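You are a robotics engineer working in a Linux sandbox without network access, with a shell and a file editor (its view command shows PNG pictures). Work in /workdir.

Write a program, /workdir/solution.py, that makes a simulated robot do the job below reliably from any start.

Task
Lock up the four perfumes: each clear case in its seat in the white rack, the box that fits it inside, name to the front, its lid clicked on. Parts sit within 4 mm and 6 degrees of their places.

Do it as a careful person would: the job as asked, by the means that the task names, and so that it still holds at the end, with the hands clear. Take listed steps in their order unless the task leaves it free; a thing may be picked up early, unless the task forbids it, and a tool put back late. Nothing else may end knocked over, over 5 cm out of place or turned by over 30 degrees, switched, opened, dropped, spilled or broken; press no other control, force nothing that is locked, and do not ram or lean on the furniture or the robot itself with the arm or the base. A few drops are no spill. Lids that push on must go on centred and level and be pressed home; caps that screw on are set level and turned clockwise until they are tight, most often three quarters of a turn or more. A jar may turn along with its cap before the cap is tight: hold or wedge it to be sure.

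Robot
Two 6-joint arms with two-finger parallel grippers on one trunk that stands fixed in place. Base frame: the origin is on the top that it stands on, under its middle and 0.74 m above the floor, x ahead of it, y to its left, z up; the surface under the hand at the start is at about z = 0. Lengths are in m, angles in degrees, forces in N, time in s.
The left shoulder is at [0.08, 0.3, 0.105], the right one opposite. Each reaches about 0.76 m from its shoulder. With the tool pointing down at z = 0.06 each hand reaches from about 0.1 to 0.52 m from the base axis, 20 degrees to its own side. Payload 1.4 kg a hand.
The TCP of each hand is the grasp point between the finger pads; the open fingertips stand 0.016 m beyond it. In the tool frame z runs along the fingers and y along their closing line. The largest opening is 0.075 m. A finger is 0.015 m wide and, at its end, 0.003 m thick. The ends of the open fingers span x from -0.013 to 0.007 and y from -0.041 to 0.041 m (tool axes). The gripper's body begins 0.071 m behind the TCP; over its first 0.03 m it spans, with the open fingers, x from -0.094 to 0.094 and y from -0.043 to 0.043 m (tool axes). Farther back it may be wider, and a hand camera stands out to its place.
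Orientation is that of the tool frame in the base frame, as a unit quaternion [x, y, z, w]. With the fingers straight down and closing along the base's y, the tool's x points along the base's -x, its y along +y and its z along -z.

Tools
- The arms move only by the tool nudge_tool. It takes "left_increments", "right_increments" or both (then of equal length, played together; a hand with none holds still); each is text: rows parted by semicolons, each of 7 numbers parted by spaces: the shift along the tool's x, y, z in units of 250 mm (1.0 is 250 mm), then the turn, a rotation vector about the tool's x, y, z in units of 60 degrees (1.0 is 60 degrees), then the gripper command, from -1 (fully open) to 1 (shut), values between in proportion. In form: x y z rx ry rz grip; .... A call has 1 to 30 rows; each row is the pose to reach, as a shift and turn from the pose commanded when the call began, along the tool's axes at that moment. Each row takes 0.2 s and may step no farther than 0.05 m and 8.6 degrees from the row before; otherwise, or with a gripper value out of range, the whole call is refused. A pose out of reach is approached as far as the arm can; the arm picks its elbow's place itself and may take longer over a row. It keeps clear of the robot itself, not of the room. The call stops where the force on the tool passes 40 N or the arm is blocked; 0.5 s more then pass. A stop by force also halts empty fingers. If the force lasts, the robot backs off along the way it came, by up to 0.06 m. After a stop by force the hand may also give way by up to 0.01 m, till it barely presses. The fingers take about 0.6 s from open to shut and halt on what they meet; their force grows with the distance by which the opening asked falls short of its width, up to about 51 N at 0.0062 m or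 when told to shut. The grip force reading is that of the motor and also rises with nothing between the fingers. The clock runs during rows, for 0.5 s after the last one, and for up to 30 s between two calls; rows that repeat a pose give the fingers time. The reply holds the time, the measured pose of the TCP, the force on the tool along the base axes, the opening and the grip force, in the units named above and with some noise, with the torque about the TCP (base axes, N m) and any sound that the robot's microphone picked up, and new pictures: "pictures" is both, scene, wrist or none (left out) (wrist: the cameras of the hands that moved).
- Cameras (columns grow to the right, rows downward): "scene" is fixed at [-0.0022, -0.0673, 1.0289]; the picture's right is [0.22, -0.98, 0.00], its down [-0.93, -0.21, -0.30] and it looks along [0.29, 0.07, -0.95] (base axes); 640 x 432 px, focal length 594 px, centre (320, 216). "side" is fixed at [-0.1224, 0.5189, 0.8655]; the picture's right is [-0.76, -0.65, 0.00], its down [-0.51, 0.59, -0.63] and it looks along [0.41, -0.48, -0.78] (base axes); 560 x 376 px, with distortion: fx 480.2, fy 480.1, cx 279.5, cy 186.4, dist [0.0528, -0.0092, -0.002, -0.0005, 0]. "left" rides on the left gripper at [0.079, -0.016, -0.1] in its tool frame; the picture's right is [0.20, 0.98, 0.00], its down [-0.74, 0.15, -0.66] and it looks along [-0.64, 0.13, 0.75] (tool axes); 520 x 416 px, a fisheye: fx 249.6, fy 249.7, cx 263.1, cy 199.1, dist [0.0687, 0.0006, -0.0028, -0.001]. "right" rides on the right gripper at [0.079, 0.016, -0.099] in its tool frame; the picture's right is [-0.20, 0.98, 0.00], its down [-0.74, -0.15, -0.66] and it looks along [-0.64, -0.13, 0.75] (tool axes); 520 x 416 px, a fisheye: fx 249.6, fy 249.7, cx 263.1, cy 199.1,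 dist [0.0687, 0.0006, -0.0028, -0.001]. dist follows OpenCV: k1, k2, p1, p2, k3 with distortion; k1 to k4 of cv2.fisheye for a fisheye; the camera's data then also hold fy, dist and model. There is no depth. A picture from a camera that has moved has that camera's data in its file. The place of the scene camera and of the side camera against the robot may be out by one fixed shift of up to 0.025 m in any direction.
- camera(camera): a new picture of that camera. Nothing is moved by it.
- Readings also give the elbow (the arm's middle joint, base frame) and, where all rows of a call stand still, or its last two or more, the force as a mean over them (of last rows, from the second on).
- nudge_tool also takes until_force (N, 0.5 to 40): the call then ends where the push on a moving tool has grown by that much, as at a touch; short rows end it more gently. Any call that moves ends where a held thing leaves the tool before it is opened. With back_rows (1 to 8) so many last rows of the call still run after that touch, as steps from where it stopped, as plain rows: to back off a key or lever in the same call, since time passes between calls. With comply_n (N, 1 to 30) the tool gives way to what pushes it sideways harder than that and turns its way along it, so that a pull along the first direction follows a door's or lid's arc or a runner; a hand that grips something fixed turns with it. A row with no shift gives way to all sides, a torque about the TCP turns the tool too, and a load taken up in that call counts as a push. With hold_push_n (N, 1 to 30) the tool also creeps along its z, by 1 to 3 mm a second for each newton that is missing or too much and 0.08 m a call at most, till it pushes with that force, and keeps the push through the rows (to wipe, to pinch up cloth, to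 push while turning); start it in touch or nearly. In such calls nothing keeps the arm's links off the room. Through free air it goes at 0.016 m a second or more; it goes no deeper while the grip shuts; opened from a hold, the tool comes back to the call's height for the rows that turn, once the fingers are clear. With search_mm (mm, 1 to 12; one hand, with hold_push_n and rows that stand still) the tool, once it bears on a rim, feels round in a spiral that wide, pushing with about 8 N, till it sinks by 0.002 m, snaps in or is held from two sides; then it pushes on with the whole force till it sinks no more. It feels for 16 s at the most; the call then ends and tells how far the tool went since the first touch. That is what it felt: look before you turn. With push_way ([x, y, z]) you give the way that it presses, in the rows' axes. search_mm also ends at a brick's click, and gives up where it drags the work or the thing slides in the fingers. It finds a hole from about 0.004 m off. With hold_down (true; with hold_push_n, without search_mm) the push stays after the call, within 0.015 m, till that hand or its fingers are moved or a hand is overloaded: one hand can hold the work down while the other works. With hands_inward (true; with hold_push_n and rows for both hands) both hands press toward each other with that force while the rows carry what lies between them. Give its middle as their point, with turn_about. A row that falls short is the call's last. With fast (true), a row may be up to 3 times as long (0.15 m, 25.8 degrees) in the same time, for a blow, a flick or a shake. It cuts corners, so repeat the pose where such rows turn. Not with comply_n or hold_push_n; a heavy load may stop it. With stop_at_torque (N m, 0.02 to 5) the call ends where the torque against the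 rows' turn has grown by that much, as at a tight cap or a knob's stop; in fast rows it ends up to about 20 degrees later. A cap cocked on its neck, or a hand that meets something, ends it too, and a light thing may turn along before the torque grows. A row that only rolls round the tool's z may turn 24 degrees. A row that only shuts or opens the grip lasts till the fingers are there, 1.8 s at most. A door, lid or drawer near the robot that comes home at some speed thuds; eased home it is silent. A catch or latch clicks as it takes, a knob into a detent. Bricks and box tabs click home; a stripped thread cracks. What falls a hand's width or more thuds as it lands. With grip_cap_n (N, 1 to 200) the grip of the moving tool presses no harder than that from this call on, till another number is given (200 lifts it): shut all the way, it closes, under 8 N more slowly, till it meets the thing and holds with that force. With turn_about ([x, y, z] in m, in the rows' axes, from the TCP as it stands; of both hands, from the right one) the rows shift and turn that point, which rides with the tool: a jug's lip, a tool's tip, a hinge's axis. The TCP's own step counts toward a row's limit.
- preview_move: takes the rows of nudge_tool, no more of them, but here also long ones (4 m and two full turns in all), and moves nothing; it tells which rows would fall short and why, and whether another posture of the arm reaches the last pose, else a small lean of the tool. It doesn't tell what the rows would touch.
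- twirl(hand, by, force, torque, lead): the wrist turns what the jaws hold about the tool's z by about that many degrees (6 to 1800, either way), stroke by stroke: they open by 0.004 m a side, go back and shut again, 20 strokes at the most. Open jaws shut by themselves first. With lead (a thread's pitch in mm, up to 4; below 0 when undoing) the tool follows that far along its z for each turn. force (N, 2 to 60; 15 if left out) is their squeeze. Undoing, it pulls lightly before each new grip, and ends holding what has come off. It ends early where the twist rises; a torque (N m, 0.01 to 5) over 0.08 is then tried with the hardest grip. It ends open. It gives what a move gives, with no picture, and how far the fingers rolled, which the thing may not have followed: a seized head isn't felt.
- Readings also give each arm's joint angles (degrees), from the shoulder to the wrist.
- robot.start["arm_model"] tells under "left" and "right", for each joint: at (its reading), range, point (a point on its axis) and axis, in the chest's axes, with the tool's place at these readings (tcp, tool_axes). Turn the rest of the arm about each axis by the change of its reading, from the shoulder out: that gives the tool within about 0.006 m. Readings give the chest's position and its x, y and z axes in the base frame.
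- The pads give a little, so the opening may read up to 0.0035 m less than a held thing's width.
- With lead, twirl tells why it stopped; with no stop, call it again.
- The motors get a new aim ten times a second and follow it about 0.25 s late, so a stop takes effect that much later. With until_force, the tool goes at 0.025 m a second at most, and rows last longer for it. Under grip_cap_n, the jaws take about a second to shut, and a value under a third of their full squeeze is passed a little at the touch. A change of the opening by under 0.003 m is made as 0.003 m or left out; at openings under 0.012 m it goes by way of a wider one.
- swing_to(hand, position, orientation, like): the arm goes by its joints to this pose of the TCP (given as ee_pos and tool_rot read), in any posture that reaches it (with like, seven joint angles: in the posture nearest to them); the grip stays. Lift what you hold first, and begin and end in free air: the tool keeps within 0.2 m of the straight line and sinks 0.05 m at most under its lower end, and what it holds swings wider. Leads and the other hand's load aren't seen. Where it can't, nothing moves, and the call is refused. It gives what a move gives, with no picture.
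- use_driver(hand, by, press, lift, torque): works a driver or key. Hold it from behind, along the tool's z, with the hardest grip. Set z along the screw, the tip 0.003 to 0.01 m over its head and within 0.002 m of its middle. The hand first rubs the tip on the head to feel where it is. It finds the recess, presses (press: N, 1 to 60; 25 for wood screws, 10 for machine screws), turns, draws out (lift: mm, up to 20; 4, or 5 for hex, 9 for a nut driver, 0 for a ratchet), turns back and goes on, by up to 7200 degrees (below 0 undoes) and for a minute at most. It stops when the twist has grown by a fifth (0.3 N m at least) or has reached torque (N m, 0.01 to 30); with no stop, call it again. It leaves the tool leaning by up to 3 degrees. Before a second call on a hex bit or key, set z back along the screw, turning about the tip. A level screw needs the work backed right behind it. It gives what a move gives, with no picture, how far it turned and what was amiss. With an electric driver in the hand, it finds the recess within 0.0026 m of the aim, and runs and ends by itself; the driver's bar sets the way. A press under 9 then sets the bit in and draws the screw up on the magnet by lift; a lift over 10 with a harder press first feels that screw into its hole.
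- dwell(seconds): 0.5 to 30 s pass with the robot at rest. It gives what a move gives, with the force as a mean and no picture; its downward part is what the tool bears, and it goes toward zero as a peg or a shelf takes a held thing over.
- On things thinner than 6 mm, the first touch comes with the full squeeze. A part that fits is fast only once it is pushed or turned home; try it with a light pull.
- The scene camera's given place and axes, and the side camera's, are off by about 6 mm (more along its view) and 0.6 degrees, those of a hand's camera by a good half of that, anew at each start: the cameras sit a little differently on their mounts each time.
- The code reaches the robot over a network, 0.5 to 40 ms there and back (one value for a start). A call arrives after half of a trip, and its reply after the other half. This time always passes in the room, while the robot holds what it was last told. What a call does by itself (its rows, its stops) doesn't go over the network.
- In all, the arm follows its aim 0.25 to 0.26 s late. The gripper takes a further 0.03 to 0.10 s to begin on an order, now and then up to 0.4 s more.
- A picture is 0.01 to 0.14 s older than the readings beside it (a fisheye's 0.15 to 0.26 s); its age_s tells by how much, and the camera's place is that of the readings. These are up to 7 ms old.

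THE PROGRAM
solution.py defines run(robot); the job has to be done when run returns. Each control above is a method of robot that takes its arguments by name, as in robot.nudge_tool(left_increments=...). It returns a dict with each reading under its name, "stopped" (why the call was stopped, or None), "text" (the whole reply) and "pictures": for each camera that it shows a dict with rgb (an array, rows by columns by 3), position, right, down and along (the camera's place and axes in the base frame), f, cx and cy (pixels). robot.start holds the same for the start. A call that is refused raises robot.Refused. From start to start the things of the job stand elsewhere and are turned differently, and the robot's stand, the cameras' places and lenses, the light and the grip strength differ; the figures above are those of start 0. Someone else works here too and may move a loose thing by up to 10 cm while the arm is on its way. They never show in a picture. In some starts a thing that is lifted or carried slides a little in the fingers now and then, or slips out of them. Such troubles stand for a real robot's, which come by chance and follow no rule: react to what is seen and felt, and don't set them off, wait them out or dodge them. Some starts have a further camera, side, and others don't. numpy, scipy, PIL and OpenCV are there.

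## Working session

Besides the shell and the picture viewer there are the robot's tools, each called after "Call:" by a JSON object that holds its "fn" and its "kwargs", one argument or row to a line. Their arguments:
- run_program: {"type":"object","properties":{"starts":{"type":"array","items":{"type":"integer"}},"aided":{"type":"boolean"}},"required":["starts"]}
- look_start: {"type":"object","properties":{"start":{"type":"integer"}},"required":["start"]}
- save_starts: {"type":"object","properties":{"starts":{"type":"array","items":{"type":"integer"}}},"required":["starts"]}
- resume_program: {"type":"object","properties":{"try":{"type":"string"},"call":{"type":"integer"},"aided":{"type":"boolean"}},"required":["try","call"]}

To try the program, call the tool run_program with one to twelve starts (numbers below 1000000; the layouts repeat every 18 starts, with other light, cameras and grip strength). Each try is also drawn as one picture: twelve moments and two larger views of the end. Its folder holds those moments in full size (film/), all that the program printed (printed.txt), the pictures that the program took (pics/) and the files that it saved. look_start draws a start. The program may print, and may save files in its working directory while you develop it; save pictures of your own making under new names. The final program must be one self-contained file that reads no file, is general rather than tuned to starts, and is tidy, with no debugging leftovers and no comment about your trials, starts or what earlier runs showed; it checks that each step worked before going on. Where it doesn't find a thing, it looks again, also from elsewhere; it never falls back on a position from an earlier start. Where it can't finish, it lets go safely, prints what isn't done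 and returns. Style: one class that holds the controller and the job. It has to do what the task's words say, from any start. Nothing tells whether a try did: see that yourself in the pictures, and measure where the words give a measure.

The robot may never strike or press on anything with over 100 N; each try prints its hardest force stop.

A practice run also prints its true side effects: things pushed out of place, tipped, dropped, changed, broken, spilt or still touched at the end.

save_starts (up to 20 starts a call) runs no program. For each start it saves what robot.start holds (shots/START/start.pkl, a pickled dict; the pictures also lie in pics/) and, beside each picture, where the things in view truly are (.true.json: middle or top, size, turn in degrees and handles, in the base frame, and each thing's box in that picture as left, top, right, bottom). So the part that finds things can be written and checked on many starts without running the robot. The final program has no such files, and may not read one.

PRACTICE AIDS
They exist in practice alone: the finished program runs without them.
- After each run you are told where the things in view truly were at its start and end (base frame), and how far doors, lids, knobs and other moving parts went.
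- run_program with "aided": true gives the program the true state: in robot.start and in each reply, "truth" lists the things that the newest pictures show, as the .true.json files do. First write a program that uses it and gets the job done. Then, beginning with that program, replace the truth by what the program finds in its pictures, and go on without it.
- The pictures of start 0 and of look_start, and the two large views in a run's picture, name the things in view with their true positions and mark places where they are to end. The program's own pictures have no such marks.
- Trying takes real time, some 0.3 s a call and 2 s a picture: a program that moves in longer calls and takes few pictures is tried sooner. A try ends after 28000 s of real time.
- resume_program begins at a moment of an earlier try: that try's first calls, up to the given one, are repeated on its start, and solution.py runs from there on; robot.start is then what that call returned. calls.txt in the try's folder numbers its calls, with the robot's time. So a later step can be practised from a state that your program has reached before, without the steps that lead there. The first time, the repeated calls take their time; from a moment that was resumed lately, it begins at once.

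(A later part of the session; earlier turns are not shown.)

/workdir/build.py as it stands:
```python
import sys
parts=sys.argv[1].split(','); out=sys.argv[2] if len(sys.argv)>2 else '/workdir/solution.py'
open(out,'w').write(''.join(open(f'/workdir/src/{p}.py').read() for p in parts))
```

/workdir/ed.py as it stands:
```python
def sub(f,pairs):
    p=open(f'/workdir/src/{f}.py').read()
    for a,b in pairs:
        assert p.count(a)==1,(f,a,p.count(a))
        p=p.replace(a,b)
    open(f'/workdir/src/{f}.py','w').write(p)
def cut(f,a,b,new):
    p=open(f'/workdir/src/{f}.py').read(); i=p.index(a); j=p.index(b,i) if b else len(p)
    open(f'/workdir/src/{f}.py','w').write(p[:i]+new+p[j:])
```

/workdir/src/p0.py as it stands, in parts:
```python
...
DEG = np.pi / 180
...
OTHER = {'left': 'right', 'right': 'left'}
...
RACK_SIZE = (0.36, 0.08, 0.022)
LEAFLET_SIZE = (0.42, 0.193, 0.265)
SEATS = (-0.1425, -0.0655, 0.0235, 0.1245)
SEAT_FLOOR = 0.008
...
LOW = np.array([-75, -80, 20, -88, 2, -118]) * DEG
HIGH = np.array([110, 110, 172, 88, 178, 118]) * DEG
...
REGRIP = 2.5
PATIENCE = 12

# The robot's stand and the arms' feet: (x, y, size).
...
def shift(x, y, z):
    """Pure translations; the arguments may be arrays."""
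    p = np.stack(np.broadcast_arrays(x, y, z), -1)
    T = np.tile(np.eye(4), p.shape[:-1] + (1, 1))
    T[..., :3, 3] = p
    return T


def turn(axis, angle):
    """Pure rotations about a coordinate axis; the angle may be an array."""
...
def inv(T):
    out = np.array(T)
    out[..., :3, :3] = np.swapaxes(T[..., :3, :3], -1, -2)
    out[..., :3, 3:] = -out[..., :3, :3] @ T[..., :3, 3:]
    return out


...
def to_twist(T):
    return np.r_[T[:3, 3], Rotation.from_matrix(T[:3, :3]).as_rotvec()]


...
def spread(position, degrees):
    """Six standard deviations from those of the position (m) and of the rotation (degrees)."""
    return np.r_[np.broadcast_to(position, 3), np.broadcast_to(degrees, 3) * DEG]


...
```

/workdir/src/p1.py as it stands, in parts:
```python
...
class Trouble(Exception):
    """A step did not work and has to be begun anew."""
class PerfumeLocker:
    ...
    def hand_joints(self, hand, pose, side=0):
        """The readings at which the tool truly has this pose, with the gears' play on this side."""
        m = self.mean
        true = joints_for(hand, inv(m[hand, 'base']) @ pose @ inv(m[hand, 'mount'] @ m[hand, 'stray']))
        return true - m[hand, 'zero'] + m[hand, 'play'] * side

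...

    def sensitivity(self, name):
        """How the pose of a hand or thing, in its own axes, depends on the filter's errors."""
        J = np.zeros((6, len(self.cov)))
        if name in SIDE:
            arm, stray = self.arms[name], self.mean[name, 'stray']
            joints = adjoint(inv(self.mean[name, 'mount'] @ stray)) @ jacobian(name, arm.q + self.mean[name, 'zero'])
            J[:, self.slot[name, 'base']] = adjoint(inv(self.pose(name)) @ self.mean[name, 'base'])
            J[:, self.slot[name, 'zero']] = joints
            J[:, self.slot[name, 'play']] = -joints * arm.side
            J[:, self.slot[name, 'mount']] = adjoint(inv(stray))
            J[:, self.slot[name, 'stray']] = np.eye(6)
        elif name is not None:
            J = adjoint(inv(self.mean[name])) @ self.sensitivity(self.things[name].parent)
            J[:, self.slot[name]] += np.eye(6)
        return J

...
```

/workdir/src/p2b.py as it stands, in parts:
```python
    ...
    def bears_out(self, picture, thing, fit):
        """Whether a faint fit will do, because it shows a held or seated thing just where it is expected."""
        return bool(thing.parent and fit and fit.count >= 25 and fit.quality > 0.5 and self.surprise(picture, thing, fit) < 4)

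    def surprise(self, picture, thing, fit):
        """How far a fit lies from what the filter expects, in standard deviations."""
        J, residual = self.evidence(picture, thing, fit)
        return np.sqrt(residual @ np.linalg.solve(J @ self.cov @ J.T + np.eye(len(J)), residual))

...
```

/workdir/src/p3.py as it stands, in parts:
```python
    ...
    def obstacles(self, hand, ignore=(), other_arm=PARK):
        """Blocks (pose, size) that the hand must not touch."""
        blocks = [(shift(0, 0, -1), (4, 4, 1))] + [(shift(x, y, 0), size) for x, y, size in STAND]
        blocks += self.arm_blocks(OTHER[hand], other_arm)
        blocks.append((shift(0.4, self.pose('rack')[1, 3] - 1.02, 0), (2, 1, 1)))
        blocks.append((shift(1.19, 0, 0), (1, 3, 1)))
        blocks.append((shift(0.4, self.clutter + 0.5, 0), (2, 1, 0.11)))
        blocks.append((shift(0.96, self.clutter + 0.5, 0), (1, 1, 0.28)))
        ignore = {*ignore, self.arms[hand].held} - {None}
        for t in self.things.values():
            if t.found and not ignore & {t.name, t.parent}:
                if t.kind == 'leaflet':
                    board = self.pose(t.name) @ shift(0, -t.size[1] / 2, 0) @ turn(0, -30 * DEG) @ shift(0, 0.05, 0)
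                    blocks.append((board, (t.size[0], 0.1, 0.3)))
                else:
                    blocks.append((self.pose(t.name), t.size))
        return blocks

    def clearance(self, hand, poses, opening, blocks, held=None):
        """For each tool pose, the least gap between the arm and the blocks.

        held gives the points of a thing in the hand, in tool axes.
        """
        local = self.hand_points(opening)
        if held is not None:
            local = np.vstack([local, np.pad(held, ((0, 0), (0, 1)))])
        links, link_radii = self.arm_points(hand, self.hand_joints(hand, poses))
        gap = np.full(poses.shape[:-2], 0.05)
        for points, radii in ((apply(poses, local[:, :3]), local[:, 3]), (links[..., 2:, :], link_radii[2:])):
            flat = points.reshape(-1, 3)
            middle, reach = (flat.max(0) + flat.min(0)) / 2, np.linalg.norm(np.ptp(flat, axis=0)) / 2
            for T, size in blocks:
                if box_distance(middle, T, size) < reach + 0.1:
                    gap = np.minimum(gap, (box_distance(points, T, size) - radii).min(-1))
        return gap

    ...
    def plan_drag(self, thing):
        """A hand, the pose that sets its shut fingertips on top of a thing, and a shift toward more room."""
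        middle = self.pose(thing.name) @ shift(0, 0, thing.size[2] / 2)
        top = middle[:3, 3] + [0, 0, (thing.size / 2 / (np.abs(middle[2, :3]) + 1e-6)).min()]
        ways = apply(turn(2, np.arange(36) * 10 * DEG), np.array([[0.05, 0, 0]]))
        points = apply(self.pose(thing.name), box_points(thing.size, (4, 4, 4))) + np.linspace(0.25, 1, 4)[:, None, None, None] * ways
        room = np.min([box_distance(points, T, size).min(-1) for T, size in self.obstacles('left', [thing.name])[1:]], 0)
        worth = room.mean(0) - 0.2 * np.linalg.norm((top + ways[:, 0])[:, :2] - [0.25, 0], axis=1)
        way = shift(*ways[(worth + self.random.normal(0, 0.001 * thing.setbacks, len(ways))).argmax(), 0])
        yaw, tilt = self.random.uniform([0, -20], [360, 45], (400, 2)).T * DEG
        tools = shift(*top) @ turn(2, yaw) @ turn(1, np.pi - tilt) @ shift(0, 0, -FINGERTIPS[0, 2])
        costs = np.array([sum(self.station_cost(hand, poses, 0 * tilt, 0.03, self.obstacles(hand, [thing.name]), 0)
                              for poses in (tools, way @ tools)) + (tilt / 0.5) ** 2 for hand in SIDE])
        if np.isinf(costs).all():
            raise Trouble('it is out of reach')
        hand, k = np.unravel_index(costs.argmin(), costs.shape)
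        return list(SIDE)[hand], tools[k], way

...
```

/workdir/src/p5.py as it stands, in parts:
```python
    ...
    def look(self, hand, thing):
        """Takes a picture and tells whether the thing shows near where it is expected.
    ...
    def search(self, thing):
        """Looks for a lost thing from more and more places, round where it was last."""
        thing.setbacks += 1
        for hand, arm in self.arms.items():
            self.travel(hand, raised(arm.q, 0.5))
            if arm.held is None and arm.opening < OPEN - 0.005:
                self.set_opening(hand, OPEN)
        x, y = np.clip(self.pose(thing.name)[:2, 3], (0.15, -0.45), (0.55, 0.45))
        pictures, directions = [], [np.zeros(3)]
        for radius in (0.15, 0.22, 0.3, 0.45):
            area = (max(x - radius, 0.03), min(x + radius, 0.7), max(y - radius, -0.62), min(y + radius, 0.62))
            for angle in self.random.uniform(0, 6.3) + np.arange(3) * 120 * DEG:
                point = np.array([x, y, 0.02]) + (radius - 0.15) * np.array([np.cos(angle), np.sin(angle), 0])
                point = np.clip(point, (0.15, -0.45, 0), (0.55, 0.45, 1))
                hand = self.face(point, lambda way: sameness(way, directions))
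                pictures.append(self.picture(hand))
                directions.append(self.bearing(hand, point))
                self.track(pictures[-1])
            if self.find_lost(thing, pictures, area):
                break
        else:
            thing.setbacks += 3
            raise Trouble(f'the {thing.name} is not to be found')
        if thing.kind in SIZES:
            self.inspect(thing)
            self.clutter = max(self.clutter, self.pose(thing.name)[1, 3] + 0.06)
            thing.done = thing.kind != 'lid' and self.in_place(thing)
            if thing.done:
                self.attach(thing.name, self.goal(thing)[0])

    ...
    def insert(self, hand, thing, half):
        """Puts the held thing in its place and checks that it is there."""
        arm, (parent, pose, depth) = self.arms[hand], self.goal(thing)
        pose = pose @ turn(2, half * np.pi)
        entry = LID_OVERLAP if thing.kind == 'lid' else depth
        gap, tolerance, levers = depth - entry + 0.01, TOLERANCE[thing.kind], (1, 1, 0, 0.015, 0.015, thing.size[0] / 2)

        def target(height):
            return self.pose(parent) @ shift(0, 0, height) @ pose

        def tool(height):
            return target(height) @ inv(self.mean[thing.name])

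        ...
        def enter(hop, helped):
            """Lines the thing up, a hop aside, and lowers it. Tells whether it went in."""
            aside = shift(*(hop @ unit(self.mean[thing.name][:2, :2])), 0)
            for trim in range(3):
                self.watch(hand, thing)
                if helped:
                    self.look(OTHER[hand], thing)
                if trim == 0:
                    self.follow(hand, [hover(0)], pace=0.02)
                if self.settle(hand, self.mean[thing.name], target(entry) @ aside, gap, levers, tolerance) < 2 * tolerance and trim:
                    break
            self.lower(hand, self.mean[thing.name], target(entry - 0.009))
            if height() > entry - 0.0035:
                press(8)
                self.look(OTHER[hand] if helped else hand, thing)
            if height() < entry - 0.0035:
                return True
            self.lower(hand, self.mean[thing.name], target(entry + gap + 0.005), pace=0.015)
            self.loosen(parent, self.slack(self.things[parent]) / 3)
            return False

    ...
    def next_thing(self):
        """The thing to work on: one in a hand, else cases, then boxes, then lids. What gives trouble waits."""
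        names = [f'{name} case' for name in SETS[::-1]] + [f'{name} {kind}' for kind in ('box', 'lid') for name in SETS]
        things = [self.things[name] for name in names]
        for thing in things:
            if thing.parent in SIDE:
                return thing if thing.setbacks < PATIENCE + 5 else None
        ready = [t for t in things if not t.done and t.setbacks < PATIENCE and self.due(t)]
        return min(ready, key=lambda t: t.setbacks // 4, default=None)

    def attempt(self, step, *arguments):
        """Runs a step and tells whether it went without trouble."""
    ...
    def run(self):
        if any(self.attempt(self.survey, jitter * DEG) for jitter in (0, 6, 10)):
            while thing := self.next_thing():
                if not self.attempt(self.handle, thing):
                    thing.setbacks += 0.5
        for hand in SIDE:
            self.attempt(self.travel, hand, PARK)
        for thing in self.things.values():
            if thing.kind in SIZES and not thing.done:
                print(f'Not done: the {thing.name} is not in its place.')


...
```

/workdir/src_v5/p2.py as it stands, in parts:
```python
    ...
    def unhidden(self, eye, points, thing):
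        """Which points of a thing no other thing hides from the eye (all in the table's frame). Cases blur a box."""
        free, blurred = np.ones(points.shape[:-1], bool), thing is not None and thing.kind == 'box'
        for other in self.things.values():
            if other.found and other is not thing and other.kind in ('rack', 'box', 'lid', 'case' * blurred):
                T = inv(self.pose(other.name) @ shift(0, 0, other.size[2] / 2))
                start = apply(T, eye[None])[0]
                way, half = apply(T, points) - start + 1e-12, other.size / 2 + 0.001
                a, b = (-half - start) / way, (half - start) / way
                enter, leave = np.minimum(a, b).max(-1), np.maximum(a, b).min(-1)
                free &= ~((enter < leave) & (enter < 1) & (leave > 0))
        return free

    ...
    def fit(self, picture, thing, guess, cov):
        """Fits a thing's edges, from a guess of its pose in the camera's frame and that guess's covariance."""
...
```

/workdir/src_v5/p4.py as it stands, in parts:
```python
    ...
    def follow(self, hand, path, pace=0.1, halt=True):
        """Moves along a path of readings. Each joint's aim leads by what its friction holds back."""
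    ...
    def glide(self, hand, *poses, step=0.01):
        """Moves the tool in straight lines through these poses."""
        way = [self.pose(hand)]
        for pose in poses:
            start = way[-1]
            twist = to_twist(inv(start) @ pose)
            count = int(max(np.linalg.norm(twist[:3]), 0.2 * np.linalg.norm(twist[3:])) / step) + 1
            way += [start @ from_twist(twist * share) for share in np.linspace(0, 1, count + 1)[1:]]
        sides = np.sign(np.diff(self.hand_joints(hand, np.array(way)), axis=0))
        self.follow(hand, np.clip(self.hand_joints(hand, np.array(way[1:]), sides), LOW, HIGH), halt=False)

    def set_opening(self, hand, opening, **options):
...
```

View /workdir/v/m0.png

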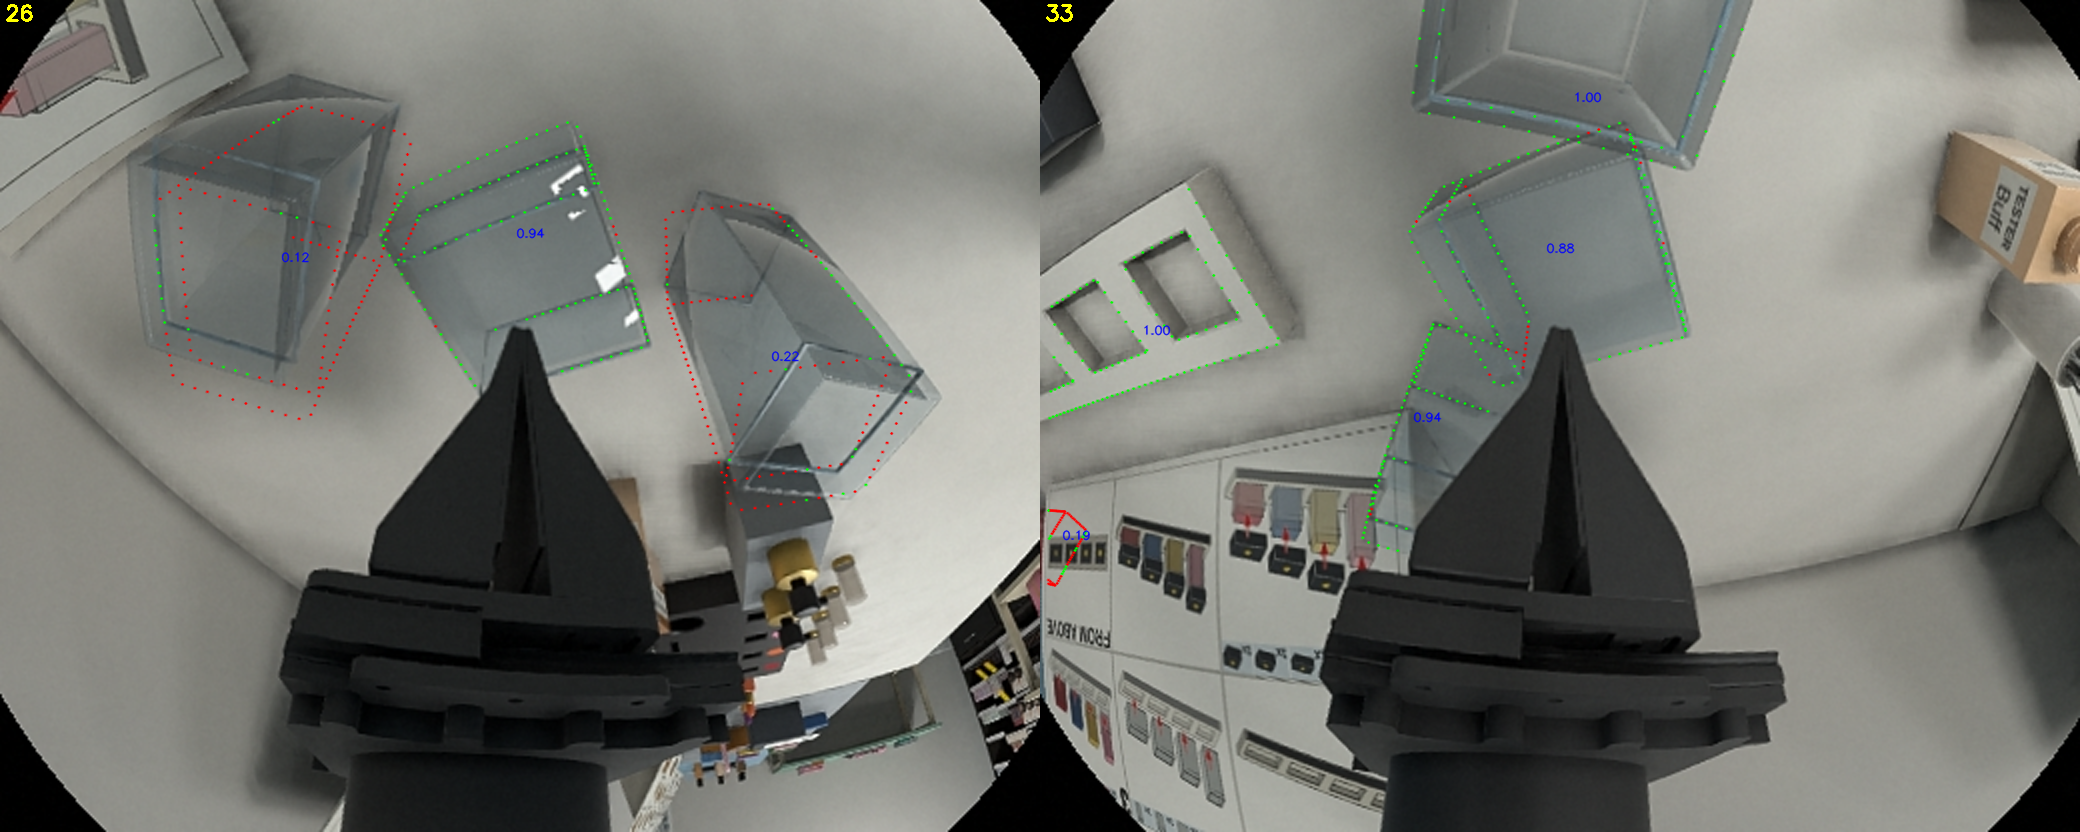

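```bash
cd /workdir; export OMP_NUM_THREADS=1 OPENBLAS_NUM_THREADS=1; python3 - <<'E'
from ed import *
sub('p1',[("    def sensitivity(self, name):",'''    def block(self, thing):
        """The pose and size of the block that a thing takes up. The leaflet's is a board that leans back."""
        if thing.kind == 'leaflet':
            return self.pose(thing.name) @ shift(0, -thing.size[1] / 2, 0) @ turn(0, -30 * DEG) @ shift(0, 0.05, 0), np.array(BOARD)
        return self.pose(thing.name), thing.size

    def sensitivity(self, name):''')])
sub('p0',[("LEAFLET_SIZE = (0.42, 0.193, 0.265)\n","LEAFLET_SIZE, BOARD = (0.42, 0.193, 0.265), (0.42, 0.1, 0.3)\n")])
sub('p2',[('''other.kind in ('rack', 'box', 'lid', 'case' * blurred):
                T = inv(self.pose(other.name) @ shift(0, 0, other.size[2] / 2))
''','''(other.kind != 'case' or blurred):
                pose, size = self.block(other)
                T = inv(pose @ shift(0, 0, size[2] / 2))
'''),("start + 1e-12, other.size / 2 + 0.001","start + 1e-12, size / 2 + 0.001")])
cut('p3',"        for t in self.things.values():\n            if t.found and not ignore","    def clearance(",
"        return blocks + [self.block(t) for t in self.things.values() if t.found and not ignore & {t.name, t.parent}]\n\n")
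sub('p3',[("worth = room.mean(0) - 0.2","worth = np.minimum(room, 5 * room).mean(0) - 0.2")])
sub('p2b',[('''        """Whether a faint fit will do, because it shows a held or seated thing just where it is expected."""
        return bool(thing.parent and fit and fit.count >= 25 and fit.quality > 0.5 and self.surprise(picture, thing, fit) < 4)
''','''        """Whether a faint fit will do, because it shows a held, seated or fallen thing just where it is expected."""
        if not (thing.parent or thing.fallen) or fit is None or fit.count < 25:
            return False
        return fit.quality > (0.45 if fit.count > 100 else 0.5) and self.surprise(picture, thing, fit) < 4
''')])
sub('p4',[('''        """Moves the tool in straight lines through these poses."""''','''        """Moves the tool in straight lines through these poses, as far as the arm reaches."""'''),
('''        self.follow(hand, np.clip(self.hand_joints(hand, np.array(way[1:]), sides), LOW, HIGH), halt=False)
''','''        path = self.hand_joints(hand, np.array(way[1:]), sides)
        path = path[np.logical_and.accumulate(((path > LOW - DEG) & (path < HIGH + DEG)).all(1))]
        if len(path):
            self.follow(hand, np.clip(path, LOW, HIGH), halt=False)
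''')])
sub('p5',[("        pose = pose @ turn(2, half * np.pi)\n        entry","        pose, hold = pose @ turn(2, half * np.pi), self.mean[thing.name]\n        entry"),
('''                if helped:
                    self.look(OTHER[hand], thing)
''','''                if np.linalg.norm(to_twist(inv(hold) @ self.mean[thing.name]) / spread(0.006, 5)) > 1:
                    raise Trouble('it has slid in the fingers')
                if helped:
                    self.look(OTHER[hand], thing)
'''),
("            thing.setbacks += 3\n","            thing.setbacks += 5\n"),
("key=lambda t: t.setbacks // 4","key=lambda t: t.setbacks // 6"),
('''            while thing := self.next_thing():
                if not self.attempt(self.handle, thing):
                    thing.setbacks += 0.5
''','''            for _ in range(ROUNDS):
                while thing := self.next_thing():
                    if not self.attempt(self.handle, thing):
                        thing.setbacks += 0.5
                for thing in self.things.values():
                    thing.setbacks = min(thing.setbacks, 2)  # what was given up may be easier now that the rest is done
''')])
sub('p0',[("PATIENCE = 12\n","PATIENCE, ROUNDS = 12, 3\n")])
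E
python3 build.py rec,p0,p1,p2,p2b,p3,p4,p5,dev,dev2,dev3
python3 - <<'E'
# how much does the in-hand pose change between the plan and the looks over the goal?
from ts import *
import glob,re
out=[]
for d in sorted(glob.glob('runs/02[036]_*')):
    for l in open(d+'/dbg.txt'):
        m=re.search(r'\*(..[cbl]):\d+/\d+ .*d\[([^]]*)\] EST\[([^]]*)\]',l)
        if m:
            v=np.array(m[2].split(),float); e=np.array(m[3].split(),float)
            if e[2]>15: out.append((np.linalg.norm(v/[6,6,6,5,5,5]),d[5:],m[1],v))
x=np.array([o[0] for o in out]); print(len(x),[(t,int((x>t).sum())) for t in (.3,.5,.7,1,1.5)])
for o in sorted(out,key=lambda o:-o[0])[:22]: print('%.1f'%o[0],*o[1:])
E
```

```text
1865 [(0.3, 307), (0.5, 144), (0.7, 83), (1, 33), (1.5, 6)]
19.9 023_start1009 sqb [-35.9   1.4  37.5  -0.   89.8  -1.4]
2.3 020_start109 sll [ 2.7 -0.3 -9.8 -0.4 -7.6 -0.2]
2.1 026_start1016 sll [ 1.3  0.  -9.   0.  -6.9  0.2]
1.8 023_start1003 sql [  0.2  -0.2 -10.6  -0.5  -2.5  -0.1]
1.7 020_start111 sql [-0.7  0.5 -9.7  1.   1.9 -0.1]
1.6 023_start1005 slc [ 4.9 -0.1 -6.7 -0.  -3.5  0.4]
1.4 023_start1004 sqc [ 4.   0.2 -5.9  0.4 -4.   0.1]
1.4 023_start1008 sql [-2.   0.   0.7 -0.3  6.8  0.1]
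1.4 020_start110 sqb [ 7.1 -0.8  1.9  0.  -2.9  0.7]
1.3 020_start109 sqb [-3.1 -0.1 -1.8  0.1  5.8  0.3]
1.3 023_start1004 tal [-0.5  0.1 -6.7  0.1  2.9 -0.2]
1.2 026_start1017 sqc [ 2.6  0.4 -5.7  0.1 -3.1  0.1]
1.2 020_start109 sll [ 1.1  6.1  1.5 -1.2  2.2 -1.4]
1.2 020_start103 tac [ 5.  -2.6  0.3 -1.2 -3.  -1.8]
1.2 023_start1004 slc [-4.7 -0.9 -1.6 -1.2  3.9  1.1]
1.2 020_start103 tac [-4.6  3.   0.1  1.3  2.9  1.7]
1.2 026_start1014 brc [ 5.6 -1.9  0.8 -0.5 -2.2 -1.9]
1.1 026_start1014 brc [-5.8  1.7 -0.5  0.6  2.3  1.2]
1.1 023_start1000 brl [ 0.7  0.3 -0.4  0.4 -5.4  0.4]
1.1 023_start1005 tac [-0.1 -1.3 -6.3 -1.  -0.1  0. ]
1.1 023_start1008 sql [-1.3  0.2  0.2  0.3  5.2 -0.2]
1.1 020_start112 slb [-0.9  3.5 -4.4  2.3  0.5  0.1]
```

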